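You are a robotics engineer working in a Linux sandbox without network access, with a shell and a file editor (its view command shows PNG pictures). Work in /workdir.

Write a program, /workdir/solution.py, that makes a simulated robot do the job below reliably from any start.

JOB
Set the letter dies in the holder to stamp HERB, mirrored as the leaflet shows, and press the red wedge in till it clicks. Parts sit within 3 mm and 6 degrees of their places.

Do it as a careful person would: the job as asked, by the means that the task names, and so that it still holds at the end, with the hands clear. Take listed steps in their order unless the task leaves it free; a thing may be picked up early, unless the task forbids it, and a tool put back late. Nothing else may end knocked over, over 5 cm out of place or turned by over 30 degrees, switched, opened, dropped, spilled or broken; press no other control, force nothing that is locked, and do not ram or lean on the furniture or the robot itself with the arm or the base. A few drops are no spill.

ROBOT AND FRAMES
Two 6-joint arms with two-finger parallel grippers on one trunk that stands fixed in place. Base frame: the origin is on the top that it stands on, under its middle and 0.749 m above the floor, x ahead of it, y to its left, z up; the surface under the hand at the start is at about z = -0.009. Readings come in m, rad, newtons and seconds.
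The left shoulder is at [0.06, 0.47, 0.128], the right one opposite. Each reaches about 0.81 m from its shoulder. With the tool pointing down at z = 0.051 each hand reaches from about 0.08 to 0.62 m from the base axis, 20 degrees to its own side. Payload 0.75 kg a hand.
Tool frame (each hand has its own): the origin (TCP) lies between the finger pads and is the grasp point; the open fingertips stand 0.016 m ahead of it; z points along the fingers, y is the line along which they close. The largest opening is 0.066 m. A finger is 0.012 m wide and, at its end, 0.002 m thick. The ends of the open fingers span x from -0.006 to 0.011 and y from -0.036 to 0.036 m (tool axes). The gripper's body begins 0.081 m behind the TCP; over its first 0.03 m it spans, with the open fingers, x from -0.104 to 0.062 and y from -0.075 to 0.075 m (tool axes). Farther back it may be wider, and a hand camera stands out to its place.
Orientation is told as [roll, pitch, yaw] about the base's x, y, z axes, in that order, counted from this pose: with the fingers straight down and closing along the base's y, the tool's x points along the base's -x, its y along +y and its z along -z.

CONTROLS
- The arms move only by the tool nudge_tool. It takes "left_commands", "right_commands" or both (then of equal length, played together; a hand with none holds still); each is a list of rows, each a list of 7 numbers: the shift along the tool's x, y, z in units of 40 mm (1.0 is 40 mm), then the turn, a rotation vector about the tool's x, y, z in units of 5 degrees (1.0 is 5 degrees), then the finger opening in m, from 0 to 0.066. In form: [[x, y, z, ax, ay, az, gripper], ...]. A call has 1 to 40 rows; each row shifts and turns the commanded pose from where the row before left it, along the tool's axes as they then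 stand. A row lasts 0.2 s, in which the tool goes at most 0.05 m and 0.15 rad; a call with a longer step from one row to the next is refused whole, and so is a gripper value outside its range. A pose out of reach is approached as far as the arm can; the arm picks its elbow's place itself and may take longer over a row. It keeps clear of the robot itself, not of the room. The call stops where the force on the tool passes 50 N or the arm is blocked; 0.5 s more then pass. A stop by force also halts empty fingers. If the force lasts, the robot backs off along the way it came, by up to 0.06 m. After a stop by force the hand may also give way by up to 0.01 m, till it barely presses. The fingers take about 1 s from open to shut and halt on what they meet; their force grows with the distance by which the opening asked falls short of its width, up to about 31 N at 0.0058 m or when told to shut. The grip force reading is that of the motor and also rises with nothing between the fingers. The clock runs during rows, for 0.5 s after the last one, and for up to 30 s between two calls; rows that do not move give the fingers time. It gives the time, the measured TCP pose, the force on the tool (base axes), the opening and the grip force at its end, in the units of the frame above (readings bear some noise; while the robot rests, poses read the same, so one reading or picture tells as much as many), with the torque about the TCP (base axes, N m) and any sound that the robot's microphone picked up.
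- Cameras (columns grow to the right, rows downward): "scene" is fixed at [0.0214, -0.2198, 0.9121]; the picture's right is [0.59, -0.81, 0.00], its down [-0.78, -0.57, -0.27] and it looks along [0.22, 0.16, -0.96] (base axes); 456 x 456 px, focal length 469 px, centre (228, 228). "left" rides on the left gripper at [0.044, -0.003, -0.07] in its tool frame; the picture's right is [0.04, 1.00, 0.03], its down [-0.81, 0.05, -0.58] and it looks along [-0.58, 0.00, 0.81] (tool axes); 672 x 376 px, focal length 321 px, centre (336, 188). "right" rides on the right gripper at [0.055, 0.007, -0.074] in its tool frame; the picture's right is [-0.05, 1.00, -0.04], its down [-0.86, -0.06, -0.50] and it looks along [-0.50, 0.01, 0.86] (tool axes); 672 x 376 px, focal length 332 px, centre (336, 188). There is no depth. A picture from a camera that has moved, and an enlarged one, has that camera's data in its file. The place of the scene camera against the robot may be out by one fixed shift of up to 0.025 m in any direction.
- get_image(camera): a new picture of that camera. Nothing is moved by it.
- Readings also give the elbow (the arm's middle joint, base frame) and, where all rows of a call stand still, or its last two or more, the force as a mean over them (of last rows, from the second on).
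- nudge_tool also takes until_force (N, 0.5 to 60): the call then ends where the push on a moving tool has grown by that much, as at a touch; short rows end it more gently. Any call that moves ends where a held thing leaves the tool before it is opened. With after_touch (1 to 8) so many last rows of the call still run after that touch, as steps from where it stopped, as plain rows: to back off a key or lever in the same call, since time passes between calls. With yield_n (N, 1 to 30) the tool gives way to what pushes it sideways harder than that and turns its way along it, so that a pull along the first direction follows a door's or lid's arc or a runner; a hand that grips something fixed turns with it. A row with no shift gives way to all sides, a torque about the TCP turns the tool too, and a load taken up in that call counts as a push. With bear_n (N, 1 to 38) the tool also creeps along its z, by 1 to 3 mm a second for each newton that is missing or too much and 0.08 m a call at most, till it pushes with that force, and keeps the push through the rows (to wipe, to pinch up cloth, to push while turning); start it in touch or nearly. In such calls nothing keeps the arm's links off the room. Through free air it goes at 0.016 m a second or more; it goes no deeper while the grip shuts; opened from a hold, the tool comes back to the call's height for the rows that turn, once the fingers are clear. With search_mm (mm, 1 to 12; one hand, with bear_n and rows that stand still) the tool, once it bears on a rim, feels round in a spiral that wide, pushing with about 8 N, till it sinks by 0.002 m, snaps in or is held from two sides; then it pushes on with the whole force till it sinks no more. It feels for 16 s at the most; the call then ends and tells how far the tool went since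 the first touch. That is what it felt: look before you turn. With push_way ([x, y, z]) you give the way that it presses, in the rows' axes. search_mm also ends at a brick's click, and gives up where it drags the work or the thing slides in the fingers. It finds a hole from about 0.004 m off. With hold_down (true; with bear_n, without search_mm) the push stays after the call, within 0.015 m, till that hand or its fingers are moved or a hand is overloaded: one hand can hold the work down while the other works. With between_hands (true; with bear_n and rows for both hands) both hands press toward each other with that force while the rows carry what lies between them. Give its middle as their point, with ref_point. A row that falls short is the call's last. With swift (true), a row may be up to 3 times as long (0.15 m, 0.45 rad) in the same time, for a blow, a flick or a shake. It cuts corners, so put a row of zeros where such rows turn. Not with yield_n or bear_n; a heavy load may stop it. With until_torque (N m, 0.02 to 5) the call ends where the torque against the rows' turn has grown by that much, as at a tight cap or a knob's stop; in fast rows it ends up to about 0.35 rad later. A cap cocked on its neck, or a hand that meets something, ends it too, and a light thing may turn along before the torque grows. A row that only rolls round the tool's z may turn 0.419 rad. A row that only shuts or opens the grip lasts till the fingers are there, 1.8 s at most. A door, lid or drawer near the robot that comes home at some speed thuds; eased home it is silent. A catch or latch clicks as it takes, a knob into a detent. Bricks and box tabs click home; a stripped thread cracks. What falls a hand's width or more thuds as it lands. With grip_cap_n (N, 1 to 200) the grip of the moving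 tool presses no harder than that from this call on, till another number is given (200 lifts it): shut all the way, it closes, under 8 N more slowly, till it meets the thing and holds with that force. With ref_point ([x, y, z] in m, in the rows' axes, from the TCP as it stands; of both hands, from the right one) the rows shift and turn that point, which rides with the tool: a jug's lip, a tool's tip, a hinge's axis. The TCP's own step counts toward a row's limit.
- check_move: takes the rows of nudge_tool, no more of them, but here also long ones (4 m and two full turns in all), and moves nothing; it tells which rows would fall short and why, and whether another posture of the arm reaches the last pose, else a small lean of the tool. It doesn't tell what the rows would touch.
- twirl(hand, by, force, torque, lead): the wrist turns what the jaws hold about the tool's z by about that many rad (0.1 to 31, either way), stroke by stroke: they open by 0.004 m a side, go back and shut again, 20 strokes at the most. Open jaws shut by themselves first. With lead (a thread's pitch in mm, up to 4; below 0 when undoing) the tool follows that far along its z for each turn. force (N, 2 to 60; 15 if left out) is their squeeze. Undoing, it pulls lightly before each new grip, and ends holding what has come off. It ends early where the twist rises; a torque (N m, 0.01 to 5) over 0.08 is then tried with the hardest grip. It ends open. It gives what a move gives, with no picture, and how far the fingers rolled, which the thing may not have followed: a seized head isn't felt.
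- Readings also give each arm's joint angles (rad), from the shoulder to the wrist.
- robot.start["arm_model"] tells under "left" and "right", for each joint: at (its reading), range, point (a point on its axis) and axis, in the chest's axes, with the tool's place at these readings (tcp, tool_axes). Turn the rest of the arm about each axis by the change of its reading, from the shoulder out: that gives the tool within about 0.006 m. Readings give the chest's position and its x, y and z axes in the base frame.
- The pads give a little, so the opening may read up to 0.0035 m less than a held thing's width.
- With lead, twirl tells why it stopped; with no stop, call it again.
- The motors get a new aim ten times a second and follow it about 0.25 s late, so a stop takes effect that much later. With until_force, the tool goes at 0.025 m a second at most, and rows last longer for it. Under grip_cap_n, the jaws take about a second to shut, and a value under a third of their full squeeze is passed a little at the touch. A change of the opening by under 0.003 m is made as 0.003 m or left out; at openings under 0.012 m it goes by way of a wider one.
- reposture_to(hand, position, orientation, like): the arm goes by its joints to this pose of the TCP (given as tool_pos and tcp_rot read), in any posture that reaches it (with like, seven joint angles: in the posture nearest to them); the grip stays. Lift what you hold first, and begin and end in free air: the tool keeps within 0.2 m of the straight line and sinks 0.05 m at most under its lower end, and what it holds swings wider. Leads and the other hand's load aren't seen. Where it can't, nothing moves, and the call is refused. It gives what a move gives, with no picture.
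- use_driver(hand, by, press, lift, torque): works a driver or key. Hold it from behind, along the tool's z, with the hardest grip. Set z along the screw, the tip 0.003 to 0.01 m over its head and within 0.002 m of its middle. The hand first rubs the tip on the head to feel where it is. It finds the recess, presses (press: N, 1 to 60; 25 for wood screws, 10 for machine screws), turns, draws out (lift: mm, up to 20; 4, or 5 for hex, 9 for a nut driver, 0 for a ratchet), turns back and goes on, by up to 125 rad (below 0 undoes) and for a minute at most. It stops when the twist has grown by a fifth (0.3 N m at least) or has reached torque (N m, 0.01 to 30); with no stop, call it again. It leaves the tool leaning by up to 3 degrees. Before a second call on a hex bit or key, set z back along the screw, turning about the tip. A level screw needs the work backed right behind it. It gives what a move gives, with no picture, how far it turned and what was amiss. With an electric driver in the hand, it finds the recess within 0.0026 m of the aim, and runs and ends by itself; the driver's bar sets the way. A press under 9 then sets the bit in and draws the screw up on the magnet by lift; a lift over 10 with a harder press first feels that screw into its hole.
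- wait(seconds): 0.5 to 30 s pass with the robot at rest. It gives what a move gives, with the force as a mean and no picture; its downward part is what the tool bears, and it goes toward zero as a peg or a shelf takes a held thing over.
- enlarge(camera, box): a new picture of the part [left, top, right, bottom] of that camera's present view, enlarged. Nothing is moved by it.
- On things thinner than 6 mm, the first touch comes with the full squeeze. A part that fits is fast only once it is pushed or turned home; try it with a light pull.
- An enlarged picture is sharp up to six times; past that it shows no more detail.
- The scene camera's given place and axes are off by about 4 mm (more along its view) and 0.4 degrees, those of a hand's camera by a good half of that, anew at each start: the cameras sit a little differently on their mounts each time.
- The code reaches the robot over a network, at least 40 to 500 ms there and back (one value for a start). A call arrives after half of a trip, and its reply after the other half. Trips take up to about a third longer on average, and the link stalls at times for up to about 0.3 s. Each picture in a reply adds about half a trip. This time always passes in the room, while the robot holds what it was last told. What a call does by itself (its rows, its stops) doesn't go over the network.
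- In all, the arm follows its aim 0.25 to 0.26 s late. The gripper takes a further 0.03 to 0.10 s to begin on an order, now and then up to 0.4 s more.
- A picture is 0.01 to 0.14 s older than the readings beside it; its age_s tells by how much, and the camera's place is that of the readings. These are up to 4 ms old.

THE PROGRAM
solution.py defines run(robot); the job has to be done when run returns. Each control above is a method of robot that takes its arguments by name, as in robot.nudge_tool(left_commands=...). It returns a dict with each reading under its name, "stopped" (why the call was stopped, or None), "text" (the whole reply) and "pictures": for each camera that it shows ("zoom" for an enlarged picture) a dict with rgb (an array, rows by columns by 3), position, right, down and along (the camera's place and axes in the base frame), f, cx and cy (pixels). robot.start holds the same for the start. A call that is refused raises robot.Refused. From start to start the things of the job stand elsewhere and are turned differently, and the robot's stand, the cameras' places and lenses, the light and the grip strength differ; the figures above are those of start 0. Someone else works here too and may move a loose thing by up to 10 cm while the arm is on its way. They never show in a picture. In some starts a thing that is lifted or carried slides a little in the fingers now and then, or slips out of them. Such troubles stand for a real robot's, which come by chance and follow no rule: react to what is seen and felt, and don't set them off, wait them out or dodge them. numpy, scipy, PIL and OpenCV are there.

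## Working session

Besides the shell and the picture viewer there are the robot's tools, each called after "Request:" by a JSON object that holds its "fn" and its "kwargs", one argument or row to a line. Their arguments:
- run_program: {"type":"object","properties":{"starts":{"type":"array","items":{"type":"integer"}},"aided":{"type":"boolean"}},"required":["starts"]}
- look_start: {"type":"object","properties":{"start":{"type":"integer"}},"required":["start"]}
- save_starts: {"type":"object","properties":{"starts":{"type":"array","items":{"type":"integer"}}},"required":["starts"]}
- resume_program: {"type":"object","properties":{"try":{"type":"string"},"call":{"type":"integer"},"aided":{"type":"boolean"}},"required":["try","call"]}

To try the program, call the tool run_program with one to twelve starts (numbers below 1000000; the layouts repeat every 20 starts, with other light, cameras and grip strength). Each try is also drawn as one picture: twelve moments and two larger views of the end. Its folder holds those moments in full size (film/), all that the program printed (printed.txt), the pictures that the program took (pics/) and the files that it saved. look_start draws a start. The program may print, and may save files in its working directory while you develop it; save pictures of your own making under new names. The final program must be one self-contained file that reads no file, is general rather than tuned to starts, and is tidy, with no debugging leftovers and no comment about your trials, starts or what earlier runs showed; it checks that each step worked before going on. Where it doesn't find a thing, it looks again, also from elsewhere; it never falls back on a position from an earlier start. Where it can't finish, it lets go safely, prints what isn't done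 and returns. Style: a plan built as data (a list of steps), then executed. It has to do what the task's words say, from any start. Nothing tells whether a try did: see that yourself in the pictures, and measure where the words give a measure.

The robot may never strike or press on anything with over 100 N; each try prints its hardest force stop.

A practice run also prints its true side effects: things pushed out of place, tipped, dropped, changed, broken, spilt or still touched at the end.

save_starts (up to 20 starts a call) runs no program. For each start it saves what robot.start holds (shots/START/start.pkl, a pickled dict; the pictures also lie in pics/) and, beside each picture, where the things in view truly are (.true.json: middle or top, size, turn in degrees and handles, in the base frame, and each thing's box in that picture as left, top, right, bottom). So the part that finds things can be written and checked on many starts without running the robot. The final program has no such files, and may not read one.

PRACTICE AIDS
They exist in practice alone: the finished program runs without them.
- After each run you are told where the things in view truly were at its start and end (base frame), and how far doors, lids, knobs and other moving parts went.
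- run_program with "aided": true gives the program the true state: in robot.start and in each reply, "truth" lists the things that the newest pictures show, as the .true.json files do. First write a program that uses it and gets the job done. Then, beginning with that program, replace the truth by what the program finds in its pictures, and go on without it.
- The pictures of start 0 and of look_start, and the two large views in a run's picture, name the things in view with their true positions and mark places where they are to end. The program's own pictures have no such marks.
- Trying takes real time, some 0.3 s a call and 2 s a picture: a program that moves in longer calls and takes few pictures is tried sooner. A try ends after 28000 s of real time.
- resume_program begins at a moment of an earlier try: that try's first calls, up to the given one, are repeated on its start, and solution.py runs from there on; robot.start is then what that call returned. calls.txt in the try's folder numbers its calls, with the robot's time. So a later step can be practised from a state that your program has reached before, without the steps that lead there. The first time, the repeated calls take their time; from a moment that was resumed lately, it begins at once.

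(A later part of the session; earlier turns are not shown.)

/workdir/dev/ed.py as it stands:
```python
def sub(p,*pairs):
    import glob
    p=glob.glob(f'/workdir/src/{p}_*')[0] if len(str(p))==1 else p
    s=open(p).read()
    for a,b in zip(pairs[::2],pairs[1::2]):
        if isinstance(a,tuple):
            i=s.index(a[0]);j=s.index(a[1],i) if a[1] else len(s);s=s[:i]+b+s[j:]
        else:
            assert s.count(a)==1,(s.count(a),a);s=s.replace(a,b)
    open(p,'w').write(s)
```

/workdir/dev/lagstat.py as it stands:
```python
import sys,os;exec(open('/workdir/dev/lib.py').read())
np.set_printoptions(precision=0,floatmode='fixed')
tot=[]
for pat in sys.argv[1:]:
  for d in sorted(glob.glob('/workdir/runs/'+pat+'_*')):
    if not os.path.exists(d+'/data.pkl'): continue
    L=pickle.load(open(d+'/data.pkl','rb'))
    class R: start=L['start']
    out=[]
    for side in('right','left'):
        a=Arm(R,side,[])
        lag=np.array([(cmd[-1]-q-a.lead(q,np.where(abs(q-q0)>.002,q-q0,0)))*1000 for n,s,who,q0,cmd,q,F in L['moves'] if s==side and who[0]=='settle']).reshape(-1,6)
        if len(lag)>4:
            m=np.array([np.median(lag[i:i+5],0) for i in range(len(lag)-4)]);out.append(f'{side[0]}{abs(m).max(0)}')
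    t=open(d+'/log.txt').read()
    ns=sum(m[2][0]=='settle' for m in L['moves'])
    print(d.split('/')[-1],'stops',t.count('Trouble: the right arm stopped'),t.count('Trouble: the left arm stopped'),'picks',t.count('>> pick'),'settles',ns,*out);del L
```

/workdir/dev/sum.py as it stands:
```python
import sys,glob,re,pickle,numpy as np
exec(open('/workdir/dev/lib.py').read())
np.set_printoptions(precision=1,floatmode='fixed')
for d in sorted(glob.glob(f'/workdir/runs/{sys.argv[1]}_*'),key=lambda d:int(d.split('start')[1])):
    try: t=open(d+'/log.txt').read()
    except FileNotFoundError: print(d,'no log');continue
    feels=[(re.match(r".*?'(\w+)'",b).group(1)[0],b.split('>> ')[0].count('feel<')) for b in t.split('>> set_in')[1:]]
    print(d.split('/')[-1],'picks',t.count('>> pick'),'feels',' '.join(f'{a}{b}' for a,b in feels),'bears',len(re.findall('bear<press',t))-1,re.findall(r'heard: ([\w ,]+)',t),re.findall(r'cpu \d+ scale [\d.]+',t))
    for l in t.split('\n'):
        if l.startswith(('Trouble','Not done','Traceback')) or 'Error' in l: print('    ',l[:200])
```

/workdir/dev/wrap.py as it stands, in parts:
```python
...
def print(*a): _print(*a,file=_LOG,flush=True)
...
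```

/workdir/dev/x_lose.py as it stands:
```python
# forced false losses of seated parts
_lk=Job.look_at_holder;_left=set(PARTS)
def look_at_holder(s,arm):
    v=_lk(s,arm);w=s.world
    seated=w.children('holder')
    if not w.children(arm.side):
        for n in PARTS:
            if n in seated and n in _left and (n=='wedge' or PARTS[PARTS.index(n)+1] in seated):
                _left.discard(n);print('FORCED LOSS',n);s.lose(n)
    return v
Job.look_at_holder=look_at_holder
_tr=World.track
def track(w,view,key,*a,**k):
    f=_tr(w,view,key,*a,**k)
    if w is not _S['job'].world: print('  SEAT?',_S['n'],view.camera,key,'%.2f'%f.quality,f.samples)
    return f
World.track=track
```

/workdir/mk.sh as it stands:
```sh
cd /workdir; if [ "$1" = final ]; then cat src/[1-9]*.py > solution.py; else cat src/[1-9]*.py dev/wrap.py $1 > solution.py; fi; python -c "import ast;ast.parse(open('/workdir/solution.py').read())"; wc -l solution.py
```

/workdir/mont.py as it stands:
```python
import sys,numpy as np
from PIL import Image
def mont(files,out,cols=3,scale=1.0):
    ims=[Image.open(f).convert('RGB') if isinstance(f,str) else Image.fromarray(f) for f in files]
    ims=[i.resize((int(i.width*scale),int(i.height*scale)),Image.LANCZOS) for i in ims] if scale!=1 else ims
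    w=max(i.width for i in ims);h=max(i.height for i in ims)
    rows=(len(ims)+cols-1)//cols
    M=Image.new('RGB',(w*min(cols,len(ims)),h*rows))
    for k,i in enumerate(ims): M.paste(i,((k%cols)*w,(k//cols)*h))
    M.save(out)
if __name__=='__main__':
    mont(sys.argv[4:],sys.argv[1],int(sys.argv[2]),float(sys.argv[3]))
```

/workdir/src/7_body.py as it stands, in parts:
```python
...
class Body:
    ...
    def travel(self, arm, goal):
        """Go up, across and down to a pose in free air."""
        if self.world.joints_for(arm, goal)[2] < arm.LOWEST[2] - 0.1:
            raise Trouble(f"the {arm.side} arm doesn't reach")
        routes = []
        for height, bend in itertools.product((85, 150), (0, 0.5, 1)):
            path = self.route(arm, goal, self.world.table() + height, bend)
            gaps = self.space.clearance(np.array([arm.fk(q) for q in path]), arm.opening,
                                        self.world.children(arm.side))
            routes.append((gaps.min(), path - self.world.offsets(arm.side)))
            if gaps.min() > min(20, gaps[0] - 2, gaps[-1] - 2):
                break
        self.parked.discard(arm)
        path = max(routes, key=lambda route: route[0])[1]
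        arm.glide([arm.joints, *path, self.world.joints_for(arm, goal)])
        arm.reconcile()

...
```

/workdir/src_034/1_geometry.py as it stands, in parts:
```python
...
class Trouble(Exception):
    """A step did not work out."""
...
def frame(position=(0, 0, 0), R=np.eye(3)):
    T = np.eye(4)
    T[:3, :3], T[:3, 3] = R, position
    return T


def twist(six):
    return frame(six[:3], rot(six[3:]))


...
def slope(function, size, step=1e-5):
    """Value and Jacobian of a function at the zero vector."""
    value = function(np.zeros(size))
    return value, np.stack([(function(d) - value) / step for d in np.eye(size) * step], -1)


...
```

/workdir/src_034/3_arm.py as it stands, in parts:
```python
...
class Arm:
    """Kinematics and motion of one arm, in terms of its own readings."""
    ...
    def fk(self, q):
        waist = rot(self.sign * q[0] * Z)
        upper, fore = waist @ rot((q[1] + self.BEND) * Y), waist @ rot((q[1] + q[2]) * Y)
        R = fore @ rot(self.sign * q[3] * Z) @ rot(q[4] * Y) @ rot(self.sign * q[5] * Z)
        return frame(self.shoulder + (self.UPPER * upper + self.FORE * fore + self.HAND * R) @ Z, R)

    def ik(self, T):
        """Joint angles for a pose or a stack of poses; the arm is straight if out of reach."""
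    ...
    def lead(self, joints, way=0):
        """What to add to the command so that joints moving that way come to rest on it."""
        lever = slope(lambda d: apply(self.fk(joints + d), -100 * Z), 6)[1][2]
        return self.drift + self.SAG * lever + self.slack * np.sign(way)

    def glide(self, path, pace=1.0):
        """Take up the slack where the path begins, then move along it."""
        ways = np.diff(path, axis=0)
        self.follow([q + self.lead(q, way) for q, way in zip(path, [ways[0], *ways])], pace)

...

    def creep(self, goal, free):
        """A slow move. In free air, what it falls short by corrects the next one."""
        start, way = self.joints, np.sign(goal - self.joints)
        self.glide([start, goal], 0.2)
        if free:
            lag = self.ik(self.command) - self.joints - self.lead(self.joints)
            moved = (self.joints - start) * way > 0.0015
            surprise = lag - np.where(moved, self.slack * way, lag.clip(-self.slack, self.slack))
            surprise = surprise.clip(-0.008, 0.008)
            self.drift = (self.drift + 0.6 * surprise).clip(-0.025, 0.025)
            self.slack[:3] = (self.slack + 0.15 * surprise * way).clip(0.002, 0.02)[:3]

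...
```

```bash
cd /workdir && cat > dev/lagfit.py <<'EOF'
import sys,os;exec(open('/workdir/dev/lib.py').read())
np.set_printoptions(precision=1,floatmode='fixed')
for pat in sys.argv[1:]:
  for d in sorted(glob.glob('/workdir/runs/'+pat+'_*')):
    if not os.path.exists(d+'/data.pkl'): continue
    t=open(d+'/log.txt').read()
    if 'right arm stopped' in t: continue
    L=pickle.load(open(d+'/data.pkl','rb'))
    class R: start=L['start']
    a=Arm(R,'right',[]);A=[];b=[]
    for n,s,who,q0,cmd,q,F in L['moves']:
        if s=='right' and who[0]=='settle':
            lag=(cmd[-1]-q-a.lead(q));J=slope(lambda e:a.ik(frame((300,-50,50))@twist(e)@frame((-300,50,-50))@a.fk(q)),6)[1]
            for j in range(6):
                if abs(q-q0)[j]>.003: A.append(np.r_[np.eye(6)[j]*np.sign(q-q0)[j],np.eye(6)[j],J[j]]);b.append(lag[j])
    del L
    if len(b)<50: continue
    A=np.array(A);b=np.array(b);out=[]
    for cols in(range(6),range(12),[*range(6),*range(12,18)],range(18)):
        x=np.linalg.lstsq(A[:,list(cols)],b,rcond=None)[0];out.append(1000*np.sqrt(np.mean((b-A[:,list(cols)]@x)**2)))
        if len(x)==12: E=x[6:]*[1,1,1,1e3,1e3,1e3]
    print(d.split('/')[-1],'none/joint/rigid/both',np.array(out),'E',E)
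EOF
python dev/lagfit.py 023 024 026 028
```

```text
023_start1 none/joint/rigid/both [4.5 3.8 3.7 3.6] E [-0.4 -0.1 -2.1 -1.1  3.1  0.3]
023_start18 none/joint/rigid/both [4.5 4.3 3.6 3.4] E [-360430.4  205960.6      -2.0       2.5       8.8  858158.3]
023_start2 none/joint/rigid/both [8.1 7.0 3.8 3.5] E [ 0.4 -0.3  0.7  5.4 -5.1 -0.3]
023_start6 none/joint/rigid/both [4.9 4.4 3.9 2.6] E [-0.9 -0.6 -0.8 -4.2  3.5  1.1]
024_start1 none/joint/rigid/both [7.1 5.7 4.3 3.5] E [ 0.6  0.7  1.3 -1.0  1.9 -2.0]
024_start2 none/joint/rigid/both [4.6 3.5 3.2 3.1] E [-0.1  0.1  3.4  2.1 -6.2  0.1]
024_start6 none/joint/rigid/both [5.6 4.5 4.1 3.1] E [ 224018.1 -128011.9      -1.3      -5.4       4.1 -533380.9]
026_start100 none/joint/rigid/both [5.7 5.4 4.6 4.3] E [-0.4 -0.9  0.5 -2.3  2.6  3.2]
028_start113 none/joint/rigid/both [5.0 4.1 4.0 3.9] E [-113927.1   65102.9       0.1       1.5      -0.1  271258.6]
028_start114 none/joint/rigid/both [4.2 3.9 3.3 3.1] E [-0.0  0.2  2.6  7.0 -1.2  0.4]
028_start115 none/joint/rigid/both [6.9 5.5 5.0 4.2] E [-0.1  1.4  2.0  9.1  2.0 -5.7]
028_start116 none/joint/rigid/both [6.7 6.1 4.6 4.4] E [ 0.2 -0.4 -1.1  2.0 -0.2  0.1]
028_start117 none/joint/rigid/both [3.1 2.9 3.0 2.6] E [-0.6 -0.4 -0.5 -3.4  1.4  0.3]
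028_start118 none/joint/rigid/both [5.1 4.2 3.6 3.2] E [ 0.3  1.1  1.2  3.5  2.6 -4.5]
028_start119 none/joint/rigid/both [6.9 4.2 4.0 3.9] E [ 0.7  0.3  1.1 -4.8 -8.8  2.0]
028_start120 none/joint/rigid/both [4.3 4.2 4.1 3.8] E [ 0.3  0.2  0.8 -0.7 -1.9  1.7]
028_start121 none/joint/rigid/both [5.2 5.0 4.5 3.7] E [-1.8 -0.2 -1.6 -4.8  4.6  3.2]
```

```bash
cd /workdir && python - <<'EOF'
exec(open('/workdir/dev/ed.py').read())
sub(3,'    def creep(self, goal, free):','''    def absorb_drift(self):
        """Put the drift learnt at this posture down to an error in the reckoned command."""
        self.command, self.drift = self.fk(self.ik(self.command) - self.drift), np.zeros(6)

    def creep(self, goal, free):''')
sub(7,'''        arm.glide([arm.joints, *path,''','''        arm.absorb_drift()
        arm.glide([arm.joints, *path,''')
EOF
sh mk.sh dev/x_lose.py; df -h /workdir | tail -1
```

```text
1720 solution.py
/dev/vda        252G   15G   67G  18% /
```

Request:
{"fn": "run_program", "kwargs": {
  "starts": [50014,104679,11020,127881,2143,2145,136,2149],
  "aided": true
}}

```text
start 50014: the program ran to its end; ended at 536 s after 302 calls; force stops 0; side effects: none; picture: runs/036_start50014/film.png
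truly, at the start (base frame, m): letter b die middle [0.091, -0.062, 0.01], turned 1.0 degrees; letter r die middle [0.304, -0.213, 0.01], turned -147.0 degrees; letter e die middle [0.143, 0.157, 0.01], turned 112.0 degrees; letter h die middle [0.17, 0.038, 0.01], turned 172.0 degrees; locking wedge middle [0.358, -0.285, 0.004], turned 44.0 degrees; die holder middle [0.279, -0.074, 0.01], turned -58.0 degrees; leaflet middle [0.525, -0.065, 0.137], turned -95.0 degrees; letter s die middle [0.276, 0.216, 0.011], turned 143.0 degrees; letter a die middle [0.167, 0.228, 0.012], turned -76.0 degrees; letter l die middle [0.198, -0.191, 0.011], turned -142.0 degrees; herb soap bar middle [0.469, 0.31, 0.014], turned -106.0 degrees
truly, at the end (base frame, m): letter b die middle [0.263, -0.045, 0.025], turned -59.0 degrees; letter r die middle [0.272, -0.06, 0.025], turned -59.0 degrees; letter e die middle [0.28, -0.074, 0.025], turned -59.0 degrees; letter h die middle [0.289, -0.089, 0.025], turned 121.0 degrees; locking wedge middle [0.298, -0.104, 0.023], turned -58.0 degrees; herb soap bar middle [0.469, 0.31, 0.014], turned -106.0 degrees; letter s die middle [0.276, 0.216, 0.011], turned 143.0 degrees; letter a die middle [0.167, 0.228, 0.012], turned -76.0 degrees; letter l die middle [0.198, -0.191, 0.011], turned -142.0 degrees

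start 104679: the program ran to its end; ended at 415 s after 236 calls; force stops 0; side effects: none; picture: runs/036_start104679/film.png
truly, at the start (base frame, m): letter b die middle [0.41, 0.102, 0.01], turned -136.0 degrees; letter r die middle [0.41, -0.043, 0.01], turned -46.0 degrees; letter e die middle [0.235, 0.124, 0.01], turned 77.0 degrees; letter h die middle [0.163, -0.082, 0.01], turned -164.0 degrees; locking wedge middle [0.386, -0.013, 0.004], turned -127.0 degrees; die holder middle [0.281, -0.047, 0.01], turned -84.0 degrees; letter a die middle [0.25, 0.175, 0.011], turned -148.0 degrees; letter l die middle [0.223, -0.187, 0.011], turned -50.0 degrees; letter s die middle [0.402, 0.196, 0.011], turned 128.0 degrees; leaflet middle [0.596, -0.032, 0.141], turned -102.0 degrees; herb soap bar middle [0.545, 0.295, 0.014], turned -98.0 degrees
truly, at the end (base frame, m): letter b die middle [0.277, -0.013, 0.024], turned -84.0 degrees; letter r die middle [0.279, -0.029, 0.024], turned -84.0 degrees; letter e die middle [0.281, -0.045, 0.024], turned -84.0 degrees; letter h die middle [0.282, -0.061, 0.024], turned 96.0 degrees; locking wedge middle [0.284, -0.078, 0.023], turned -84.0 degrees; letter l die middle [0.223, -0.187, 0.011], turned -50.0 degrees; letter a die middle [0.25, 0.175, 0.011], turned -148.0 degrees; letter s die middle [0.402, 0.196, 0.011], turned 128.0 degrees; herb soap bar middle [0.545, 0.295, 0.014], turned -98.0 degrees

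start 11020: the program ran to its end; ended at 486 s after 244 calls; force stops 0; side effects: none; picture: runs/036_start11020/film.png
truly, at the start (base frame, m): letter b die middle [0.391, -0.002, 0.004], turned 110.0 degrees; letter r die middle [0.343, -0.083, 0.004], turned -47.0 degrees; letter e die middle [0.17, -0.24, 0.004], turned 66.0 degrees; letter h die middle [0.282, 0.045, 0.004], turned 161.0 degrees; locking wedge middle [0.365, -0.189, -0.002], turned -29.0 degrees; letter s die middle [0.374, 0.114, 0.006], turned 35.0 degrees; letter a die middle [0.24, 0.08, 0.005], turned -71.0 degrees; die holder middle [0.272, -0.072, 0.004], turned -89.0 degrees; herb soap bar middle [0.468, 0.234, 0.008], turned -91.0 degrees; leaflet middle [0.583, -0.142, 0.13], turned -97.0 degrees
truly, at the end (base frame, m): letter b die middle [0.271, -0.039, 0.018], turned -89.0 degrees; letter r die middle [0.272, -0.056, 0.018], turned -89.0 degrees; letter e die middle [0.272, -0.072, 0.018], turned -89.0 degrees; letter h die middle [0.272, -0.089, 0.018], turned -89.0 degrees; locking wedge middle [0.272, -0.107, 0.017], turned -89.0 degrees; letter l die middle [0.278, -0.303, 0.005], turned -108.0 degrees; herb soap bar middle [0.468, 0.234, 0.008], turned -91.0 degrees; letter s die middle [0.374, 0.114, 0.006], turned 35.0 degrees; letter a die middle [0.24, 0.08, 0.005], turned -71.0 degrees

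start 127881: the program ran to its end; ended at 485 s after 283 calls; force stops 0; side effects: none; picture: runs/036_start127881/film.png
truly, at the start (base frame, m): letter b die middle [0.282, 0.154, 0.006], turned -93.0 degrees; letter r die middle [0.459, -0.047, 0.006], turned 162.0 degrees; letter e die middle [0.379, -0.171, 0.006], turned -81.0 degrees; letter h die middle [0.168, 0.001, 0.006], turned -169.0 degrees; locking wedge middle [0.414, 0.084, -0.001], turned -132.0 degrees; letter a die middle [0.339, 0.191, 0.007], turned -56.0 degrees; letter l die middle [0.311, -0.249, 0.006], turned -108.0 degrees; die holder middle [0.332, -0.02, 0.005], turned -105.0 degrees; letter s die middle [0.373, 0.256, 0.006], turned 117.0 degrees; herb soap bar middle [0.454, 0.298, 0.01], turned -106.0 degrees; leaflet middle [0.639, -0.077, 0.128], turned -90.0 degrees
truly, at the end (base frame, m): letter b die middle [0.341, 0.014, 0.021], turned -105.0 degrees; letter r die middle [0.337, -0.003, 0.021], turned -105.0 degrees; letter e die middle [0.332, -0.02, 0.021], turned -105.0 degrees; letter h die middle [0.328, -0.037, 0.021], turned -105.0 degrees; locking wedge middle [0.323, -0.055, 0.019], turned -105.0 degrees; letter l die middle [0.311, -0.249, 0.006], turned -108.0 degrees; herb soap bar middle [0.454, 0.298, 0.01], turned -106.0 degrees; letter a die middle [0.339, 0.191, 0.007], turned -56.0 degrees

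start 2143: the program ran to its end; ended at 522 s after 279 calls; force stops 0; side effects: none; picture: runs/036_start2143/film.png
truly, at the start (base frame, m): letter b die middle [0.23, -0.141, 0.007], turned -151.0 degrees; letter r die middle [0.166, 0.123, 0.007], turned 57.0 degrees; letter e die middle [0.283, -0.133, 0.007], turned 101.0 degrees; letter h die middle [0.136, -0.047, 0.007], turned 32.0 degrees; locking wedge middle [0.2, 0.023, 0.0], turned 13.0 degrees; die holder middle [0.31, 0.001, 0.007], turned -82.0 degrees; letter a die middle [0.228, 0.216, 0.008], turned -93.0 degrees; letter s die middle [0.278, 0.257, 0.007], turned 102.0 degrees; leaflet middle [0.487, -0.057, 0.128], turned -85.0 degrees; letter l die middle [0.238, -0.292, 0.006], turned -131.0 degrees; herb soap bar middle [0.411, 0.385, 0.012], turned -15.0 degrees
truly, at the end (base frame, m): letter b die middle [0.305, 0.036, 0.023], turned -81.0 degrees; letter r die middle [0.307, 0.018, 0.023], turned -81.0 degrees; letter e die middle [0.31, 0.001, 0.023], turned -81.0 degrees; letter h die middle [0.312, -0.017, 0.023], turned -81.0 degrees; locking wedge middle [0.315, -0.036, 0.021], turned -81.0 degrees; letter l die middle [0.238, -0.292, 0.006], turned -131.0 degrees; letter s die middle [0.278, 0.257, 0.007], turned 102.0 degrees; letter a die middle [0.228, 0.216, 0.008], turned -93.0 degrees

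start 2145: the program ran to its end; ended at 456 s after 226 calls; force stops 0; side effects: none; picture: runs/036_start2145/film.png
truly, at the start (base frame, m): letter b die middle [0.323, 0.08, 0.011], turned 152.0 degrees; letter r die middle [0.303, -0.16, 0.011], turned -59.0 degrees; letter e die middle [0.246, -0.115, 0.011], turned 54.0 degrees; letter h die middle [0.115, -0.116, 0.011], turned -79.0 degrees; locking wedge middle [0.391, -0.155, 0.004], turned 115.0 degrees; die holder middle [0.24, 0.054, 0.011], turned -67.0 degrees; leaflet middle [0.569, -0.002, 0.12], turned -90.0 degrees; letter s die middle [0.276, 0.209, 0.011], turned 88.0 degrees; letter a die middle [0.204, 0.186, 0.011], turned -91.0 degrees; letter l die middle [0.32, -0.213, 0.011], turned -99.0 degrees; herb soap bar middle [0.399, 0.411, 0.015], turned -21.0 degrees
truly, at the end (base frame, m): letter b die middle [0.226, 0.087, 0.027], turned -67.0 degrees; letter r die middle [0.233, 0.07, 0.027], turned -67.0 degrees; letter e die middle [0.24, 0.053, 0.027], turned -67.0 degrees; letter h die middle [0.248, 0.036, 0.027], turned 113.0 degrees; locking wedge middle [0.255, 0.018, 0.026], turned -68.0 degrees; herb soap bar middle [0.399, 0.411, 0.015], turned -21.0 degrees; letter l die middle [0.32, -0.213, 0.011], turned -99.0 degrees; letter s die middle [0.276, 0.209, 0.011], turned 88.0 degrees; letter a die middle [0.204, 0.186, 0.011], turned -91.0 degrees

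start 136: the program ran to its end; ended at 469 s after 230 calls; force stops 0; side effects: none; picture: runs/036_start136/film.png
truly, at the start (base frame, m): letter b die middle [0.448, -0.117, 0.01], turned -43.0 degrees; letter r die middle [0.142, -0.117, 0.01], turned 127.0 degrees; letter e die middle [0.263, -0.231, 0.01], turned -4.0 degrees; letter h die middle [0.344, -0.073, 0.01], turned -66.0 degrees; locking wedge middle [0.423, -0.257, 0.003], turned -170.0 degrees; die holder middle [0.272, -0.068, 0.009], turned -99.0 degrees; letter a die middle [0.295, 0.104, 0.01], turned -143.0 degrees; letter s die middle [0.404, 0.131, 0.011], turned 67.0 degrees; letter l die middle [0.229, -0.305, 0.01], turned -60.0 degrees; leaflet middle [0.585, -0.168, 0.132], turned -97.0 degrees; herb soap bar middle [0.531, 0.279, 0.014], turned -99.0 degrees
truly, at the end (base frame, m): letter b die middle [0.278, -0.033, 0.025], turned -98.0 degrees; letter r die middle [0.275, -0.05, 0.025], turned -98.0 degrees; letter e die middle [0.273, -0.067, 0.025], turned -98.0 degrees; letter h die middle [0.271, -0.085, 0.025], turned 82.0 degrees; locking wedge middle [0.268, -0.102, 0.023], turned -98.0 degrees; letter l die middle [0.229, -0.305, 0.01], turned -60.0 degrees; herb soap bar middle [0.531, 0.279, 0.014], turned -99.0 degrees; letter s die middle [0.404, 0.131, 0.011], turned 67.0 degrees; letter a die middle [0.295, 0.104, 0.01], turned -143.0 degrees; leaflet middle [0.585, -0.168, 0.132], turned -97.0 degrees

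start 2149: the program ran to its end; ended at 429 s after 216 calls; force stops 0; side effects: none; picture: runs/036_start2149/film.png
truly, at the start (base frame, m): letter b die middle [0.167, -0.007, 0.01], turned -101.0 degrees; letter r die middle [0.339, 0.123, 0.01], turned -144.0 degrees; letter e die middle [0.268, 0.143, 0.01], turned -131.0 degrees; letter h die middle [0.408, -0.07, 0.01], turned -97.0 degrees; locking wedge middle [0.313, -0.112, 0.003], turned 135.0 degrees; letter s die middle [0.37, 0.183, 0.01], turned 121.0 degrees; die holder middle [0.283, -0.008, 0.009], turned -86.0 degrees; letter a die middle [0.223, 0.249, 0.008], turned -109.0 degrees; letter l die middle [0.297, -0.256, 0.01], turned -85.0 degrees; herb soap bar middle [0.469, 0.304, 0.014], turned -109.0 degrees; leaflet middle [0.621, 0.01, 0.137], turned -86.0 degrees
truly, at the end (base frame, m): letter b die middle [0.281, 0.032, 0.026], turned -86.0 degrees; letter r die middle [0.283, 0.013, 0.026], turned -86.0 degrees; letter e die middle [0.284, -0.005, 0.026], turned -86.0 degrees; letter h die middle [0.286, -0.023, 0.026], turned 94.0 degrees; locking wedge middle [0.287, -0.042, 0.024], turned -85.0 degrees; letter l die middle [0.297, -0.256, 0.01], turned -85.0 degrees; letter a die middle [0.223, 0.249, 0.008], turned -109.0 degrees; herb soap bar middle [0.469, 0.304, 0.014], turned -109.0 degrees; letter s die middle [0.37, 0.183, 0.01], turned 121.0 degrees
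```

```bash
cd /workdir && python dev/sum.py 036 | grep -v "is not where"; python dev/lagstat.py 036; for d in runs/036_*; do echo == $d $(grep -c "FORCED" $d/log.txt) $(grep -c "^Trouble.*not where" $d/log.txt); grep -E "SEAT\?" $d/log.txt | awk '{print $4,$5}' | tr '\n' '|'; echo; done
```

```text
036_start136 picks 6 feels B6 R6 E6 H6 w5 bears 1 ['snap'] ['cpu 30 scale 0.970']
036_start2143 picks 8 feels B6 R6 E6 H0 H6 w5 bears 5 ['snap'] ['cpu 40 scale 1.016']
     Trouble: the right arm stopped: stopped in row 5 (right hand): the held thing left the tool; the commanded pose is now the measured one
036_start2145 picks 6 feels B6 R6 E6 H6 w5 bears 3 ['snap'] ['cpu 31 scale 1.037']
036_start2149 picks 5 feels B6 R6 E6 H6 w7 bears 2 ['snap'] ['cpu 26 scale 1.033']
036_start11020 picks 7 feels B6 R7 E6 H6 w5 bears 1 ['snap'] ['cpu 37 scale 0.938']
036_start50014 picks 9 feels B0 B6 R6 E6 H6 w5 bears 5 ['snap'] ['cpu 45 scale 0.945']
     Trouble: the right arm stopped: stopped in row 7 (right hand): the held thing left the tool; the commanded pose is now the measured one
036_start104679 picks 6 feels B7 R6 E8 H6 w5 bears 2 ['snap'] ['cpu 33 scale 0.922']
036_start127881 picks 7 feels B6 R6 E16 H6 w7 bears 5 ['snap'] ['cpu 40 scale 0.981']
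036_start104679 stops 0 0 picks 6 settles 44 r[4. 3. 6. 3. 5. 7.] l[1. 5. 5. 4. 6. 3.]
036_start11020 stops 0 0 picks 7 settles 40 r[3. 6. 3. 4. 4. 7.]
036_start127881 stops 0 0 picks 7 settles 44 r[2. 4. 6. 6. 4. 8.] l[0. 5. 6. 1. 2. 2.]
036_start136 stops 0 0 picks 6 settles 48 r[ 3.  5.  5.  9. 11. 10.]
036_start2143 stops 1 0 picks 8 settles 45 r[ 2.  4.  6. 11.  8.  9.] l[7. 3. 4. 3. 6. 8.]
036_start2145 stops 0 0 picks 6 settles 38 r[5. 3. 9. 6. 8. 6.] l[0. 4. 2. 5. 3. 1.]
036_start2149 stops 0 0 picks 5 settles 42 r[ 2.  6. 23. 16.  6. 15.] l[ 0.  8. 11.  3.  5.  7.]
036_start50014 stops 1 0 picks 9 settles 64 r[3. 6. 8. 7. 7. 8.] l[3. 6. 6. 6. 2. 2.]
== runs/036_start104679 5 5
B 0.91|R 0.93|E 0.92|H 0.92|wedge 0.79|
== runs/036_start11020 5 6
B 0.93|R 0.91|E 0.93|wedge 0.23|H 0.94|wedge 0.84|
== runs/036_start127881 5 7
B -0.42|B 0.85|B 0.89|R 0.89|E 0.89|H 0.90|wedge 0.72|
== runs/036_start136 5 5
B 0.92|R 0.93|E 0.94|H 0.93|wedge 0.86|
== runs/036_start2143 5 5
B 0.92|R 0.92|H -0.66|E 0.92|H 0.91|wedge 0.92|
== runs/036_start2145 5 5
B 0.88|R 0.91|E 0.91|H 0.91|wedge 0.85|
== runs/036_start2149 5 5
B 0.94|R 0.93|E 0.94|H 0.93|wedge 0.86|
== runs/036_start50014 5 5
B -0.56|B 0.88|R 0.89|E 0.92|H 0.93|wedge 0.92|
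```

```bash
cd /workdir && awk "/>> set_in \[.E/{f=1} />> insert \[.H/{f=0} f" runs/036_start127881/log.txt | grep -vE "fit . (A|S|L) " | cut -c1-175 | head -50; echo; awk "/>> set_in \[.B/{f=1} />> insert \[.R/{f=0} f" runs/036_start127881/log.txt | cut -c1-175 | tail -22
```

```text
>> set_in ['E']
124 r travel<set_in 12 F [1.2 0.8 2.2] w26.9  ('E',) [ 6.1  5.2 40.2  6.3  0.1 -0.4]  TRUE mid[ 6.7  4.3 39.8] -1.0 6
   125 fit r holder 0.87 [-0.3 -0.9  0.9 -0.1  0.2  0.2] 
   125 fit r R 0.78 [-0.2 -0.6  0.2 -0.0  0.0 -0.1] rel[-0.2 -0.6  0.0 -0.0 -0.0 -0.1] TRUE mid[-0.8 -0.3  0.8] 0.0 0
126 r settle<set_in 3 F [-1.6 -3.9 -0.1] w26.9  ('E',) [ 5.5  4.3 32.3  6.1 -0.4 -0.5]  TRUE mid[ 6.0  3.0 32.8] 0.0 6
127 r settle<set_in 4 F [ 1.6  4.2 -5.0] w26.9  ('E',) [ 4.6  3.1 33.2  5.9 -0.2 -0.1]  TRUE mid[ 4.3  1.6 33.8] 0.0 6
128 r settle<set_in 7 F [0.8 1.6 3.2] w26.9  ('E',) [ 2.9  2.1 19.8  5.7  0.4  0.0]  TRUE mid[ 3.6  0.3 20.8] 0.0 6
   129 fit r holder 0.87 [-0.0 -0.3 -0.1 -0.1  0.1  0.0] 
   129 fit r B 0.87 [ 0.0  0.6  0.0  0.0  0.0 -0.0] rel[-0.0  0.5  0.0 -0.0  0.0  0.0] TRUE mid[-0.7  0.2  0.8] 0.0 0
130 r settle<set_in 3 F [-1.8 -4.8 -0.3] w26.9  ('E',) [ 4.2  1.8 16.8  5.8 -0.1  0.5]  TRUE mid[ 4.6  0.6 17.8] 0.0 6
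131 r feel<set_in 3 F [-3.7 -8.1 -0.5] w26.9  ('E',) [ 4.5  1.6 15.2  5.6 -0.3 -0.0]  TRUE mid[ 4.6  0.6 15.8] 0.0 6
132 r feel<set_in 4 F [0.7 0.9 2.1] w26.9  ('E',) [ 1.2  2.7 11.7  5.7  0.3 -0.0]  TRUE mid[ 1.4  0.8 12.8] 0.0 6
133 r feel<set_in 4 F [ 3.5  6.8 -1.9] w26.9  ('E',) [-0.1  2.3 11.9  5.6  0.7 -0.1]  TRUE mid[ 0.5  0.5 12.8] 0.0 6
134 r feel<set_in 4 F [-3.3 -4.1  2.4] w26.9  ('E',) [-0.8  2.3 10.2  5.6  0.8 -0.1]  TRUE mid[-0.5  0.3 10.8] 0.0 6
135 r feel<set_in 5 F [ 4.0  5.2 -3.8] w26.9  ('E',) [ 1.4 -3.3 12.6  5.9  0.0 -0.1]  TRUE mid[ 2.0 -5.3 13.8] 0.0 6
136 r feel<set_in 5 F [-3.7 -6.8  8.3] w26.9  ('E',) [ 0.2 -3.3 12.7  5.9  0.3 -0.1]  TRUE mid[ 0.8 -4.6 13.8] 0.0 6
137 r feel<set_in 6 F [ 5.5 10.7 -2.7] w26.9  ('E',) [-0.7 -3.7 15.6  5.9  0.8 -0.1]  TRUE mid[ 0.1 -5.8 15.8] 0.0 6
138 r feel<set_in 6 F [-3.2 -6.4 10.1] w26.9  ('E',) [-1.4 -4.1 12.6  5.7  0.8 -0.0]  TRUE mid[-0.9 -6.1 13.8] 0.0 6
139 r feel<set_in 6 F [ 2.4  4.7 -3.5] w26.9  ('E',) [-0.5 -7.8 12.7  4.7  0.6  0.3]  TRUE mid[-0.1 -9.0 13.8] 0.0 5
140 r feel<set_in 6 F [ -6.2 -12.6  10.9] w26.9  ('E',) [-1.4 -7.5 12.6  6.0  0.4 -0.0]  TRUE mid[-1.1 -9.2 13.8] 0.0 6
141 r set_in<insert 11 F [-0.3  0.8 -6.5] w26.9  ('E',) [-2.6 -6.9 37.3  6.0  0.3 -0.2]  TRUE mid[-2.3 -8.5 38.8] 0.0 6
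   142 fit r holder 0.86 [ 0.1  0.0  0.1 -0.2  0.1 -0.1] 
   142 fit r R 0.90 [-0.2  0.6  0.1  0.0  0.0 -0.1] rel[-0.3 -0.1  0.0 -0.0 -0.0 -0.1] TRUE mid[-0.8 -0.3  0.8] 0.0 0
143 r settle<set_in 5 F [ 4.6 11.4 -2.0] w26.9  ('E',) [ 4.4  1.6 35.8  6.0  0.2 -0.1]  TRUE mid[ 4.8 -0.4 36.8] 0.0 6
144 r settle<set_in 8 F [1.3 1.0 2.6] w26.9  ('E',) [ 3.6  2.2 18.8  6.1  0.2  0.0]  TRUE mid[ 4.6  0.6 19.8] 0.0 6
   145 fit r holder 0.87 [-0.3 -0.3 -0.2 -0.1 -0.0  0.2] 
   145 fit r B 0.88 [-0.1  0.1 -0.0  0.0  0.0 -0.3] rel[-0.1  0.5 -0.0  0.0  0.0 -0.3] TRUE mid[-0.7  0.2  0.8] 0.0 0
146 r settle<set_in 3 F [-3.5 -6.5 -0.6] w26.9  ('E',) [ 4.9  0.9 14.3  5.8 -0.3  0.2]  TRUE mid[ 4.8 -0.4 14.8] 0.0 6
147 r feel<set_in 5 F [ 2.1  1.8 -5.6] w26.9  ('E',) [ 4.4  2.0 13.8  6.0 -0.2 -0.0]  TRUE mid[ 4.6  0.6 14.8] 0.0 6
148 r feel<set_in 5 F [-3.2 -7.2  1.7] w26.9  ('E',) [ 3.4  2.4 10.4  6.1 -0.1  0.1]  TRUE mid[ 3.4  1.3 10.8] 0.0 6
149 r feel<set_in 4 F [ 2.4  5.1 -1.2] w26.9  ('E',) [ 1.6 -0.1 10.4  5.5  0.3  0.4]  TRUE mid[ 1.9 -1.2 11.8] 0.0 5
150 r feel<set_in 5 F [-0.3 -1.7  2.1] w26.9  ('E',) [0.8 0.3 6.3 5.3 0.4 0.2]  TRUE mid[ 1.0 -1.4  6.8] 0.0 5
151 r feel<set_in 7 F [-4.0 -3.8 -0.2] w26.9  ('E',) [ 1.4  0.6  1.4  0.4  1.4 -0.5]  TRUE mid[ 1.7 -0.2  1.8] 0.0 1
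152 r feel<set_in 4 F [-7.1 -9.9  0.7] w26.9  ('E',) [-1.0  0.1  0.3 -0.3 -0.2  0.0]  TRUE mid[-1.5  0.0  1.8] 0.0 1
   153 fit r holder 0.77 [ 0.3  0.3 -0.2  0.4 -0.0  0.0] 
   153 fit r R 0.91 [-0.5  0.1  0.0 -0.0 -0.1  0.2] rel[-0.6  0.0  0.0 -0.0 -0.0  0.0] TRUE mid[-0.8 -0.3  0.8] 0.0 0
   153 fit r B 0.89 [-0.3 -0.2 -0.1  0.0  0.1 -0.0] rel[-0.3  0.5 -0.0  0.0  0.0 -0.4] TRUE mid[-0.7  0.2  0.8] 0.0 0
154 r bear<let_go 3 F [ 0.9  1.7 -1.7] w26.9  ('E',) [-1.2 -0.2  0.6 -0.6 -0.1 -0.1]  TRUE mid[-1.5  0.0  1.8] 0.0 1
155 r grip<let_go 4 F [ 0.8  1.8 -2.1] w39.9  ('E',) [-1.2 -0.2  0.6 -0.6 -0.1 -0.1]  TRUE mid[-0.5  0.3  0.8] 0.0 0
156 r set_in<insert 10 F [ 3.0  6.9 -1.8] w39.9   [330.9 -30.6  62.3] 
   157 fit r holder 0.89 [ 0.1  0.1  0.2  0.2 -0.1 -0.1] 
   157 fit r E 0.83 [-0.9 -0.3 -0.1 -0.1 -0.2 -0.2] rel[-0.8 -0.3 -0.0 -0.0 -0.1 -0.2] TRUE mid[-0.5  0.3  0.8] 0.0 0
   157 fit r R 0.88 [-0.1 -0.0  0.0 -0.0  0.1  0.1] rel[-0.6  0.0  0.0 -0.0 -0.0 -0.0] TRUE mid[-0.8 -0.3  0.8] 0.0 0
   157 fit r B 0.89 [-0.1 -0.1 -0.0 -0.0  0.1  0.0] rel[-0.4  0.4 -0.0  0.0  0.1 -0.4] TRUE mid[-0.8  0.2  0.8] 0.0 0
FORCED LOSS R
!! TROUBLE in set_in R is not where it should be
!! TROUBLE in insert R is not where it should be
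Trouble: R is not where it should be
>> recover []
158 r bear<let_go 4 F [-0.1 -0.3 -1.8] w39.9   [330.3 -31.2  62.1] 

   70 fit l holder 0.88 [ 0.6 -0.0 -0.4 -0.1 -0.4  0.2] 
   70 fit l B 0.38 [-0.5  0.5  0.3 -0.1  0.0  0.2] rel[-0.0  0.0 -0.0  0.0 -0.0  0.0] TRUE mid[-1.0  0.2  0.9] 0.0 0
   70 fit l B 0.38 [-0.5  0.5  0.3 -0.1  0.0  0.2] rel[-0.0  0.0 -0.0  0.0 -0.0  0.0] TRUE mid[-1.0  0.2  0.9] 0.0 0
!! TROUBLE in set_in B is not where it should be
!! TROUBLE in insert B is not where it should be
Trouble: B is not where it should be
>> recover []
71 l bear<let_go 4 F [ 2.5 -3.4 -1.9] w39.9   [342.1  15.6  67.0] 
72 l grip<let_go 4 F [-1.6  2.9 -2.3] w52.9   [341.8  16.0  68.2] 
73 l travel<park 27 F [-0.2 -0.1 -5.0] w52.9   [275.5 468.9 206.0] 
>> insert ['B']
74 r travel<view_from 17 F [-0.2 -1.6 -3.8] w66.0   [ 226.0 -217.1  227.0] 
   75 fit r holder 0.77 [ 0.4  2.1  0.4  0.2  0.1 -0.1] 
   75 fit r E 0.76 [0.5 0.2 0.0 0.0 0.0 0.2] 
   75 fit r R 0.75 [-0.0 -0.3  0.1 -0.1  0.1 -0.3] 
   75 fit r wedge 0.87 [-0.2 -0.3  0.0  0.3  0.0  0.0] 
   75 fit r A 0.35 [-1.0  1.1 -0.5  0.0  0.1  0.1] 
   75 fit r L 0.70 [-0.4 -0.1 -0.7  0.0  0.1  0.6] 
   76 fit r holder 0.84 [ 1.1 -0.3  1.4  0.2 -0.0 -0.0] 
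  SEAT? 76 right B 0.85 153
   76 fit r B 0.85 [ 0.1  0.3  0.7 -0.2  0.0 -0.3] rel[-0.4  0.4  0.0 -0.1  0.0 -0.3] TRUE mid[-0.8  0.2  0.8] 0.0 0
>> scan []
```

```bash
cd /workdir && sh mk.sh final && awk 'length>100' solution.py | wc -l; grep -nE "open\(|pickle|truth|import os|TODO|debug" solution.py; python -m pyflakes solution.py 2>&1 | head; cp -r src src_037
```

```text
1629 solution.py
0
python3.13: No module named pyflakes
```

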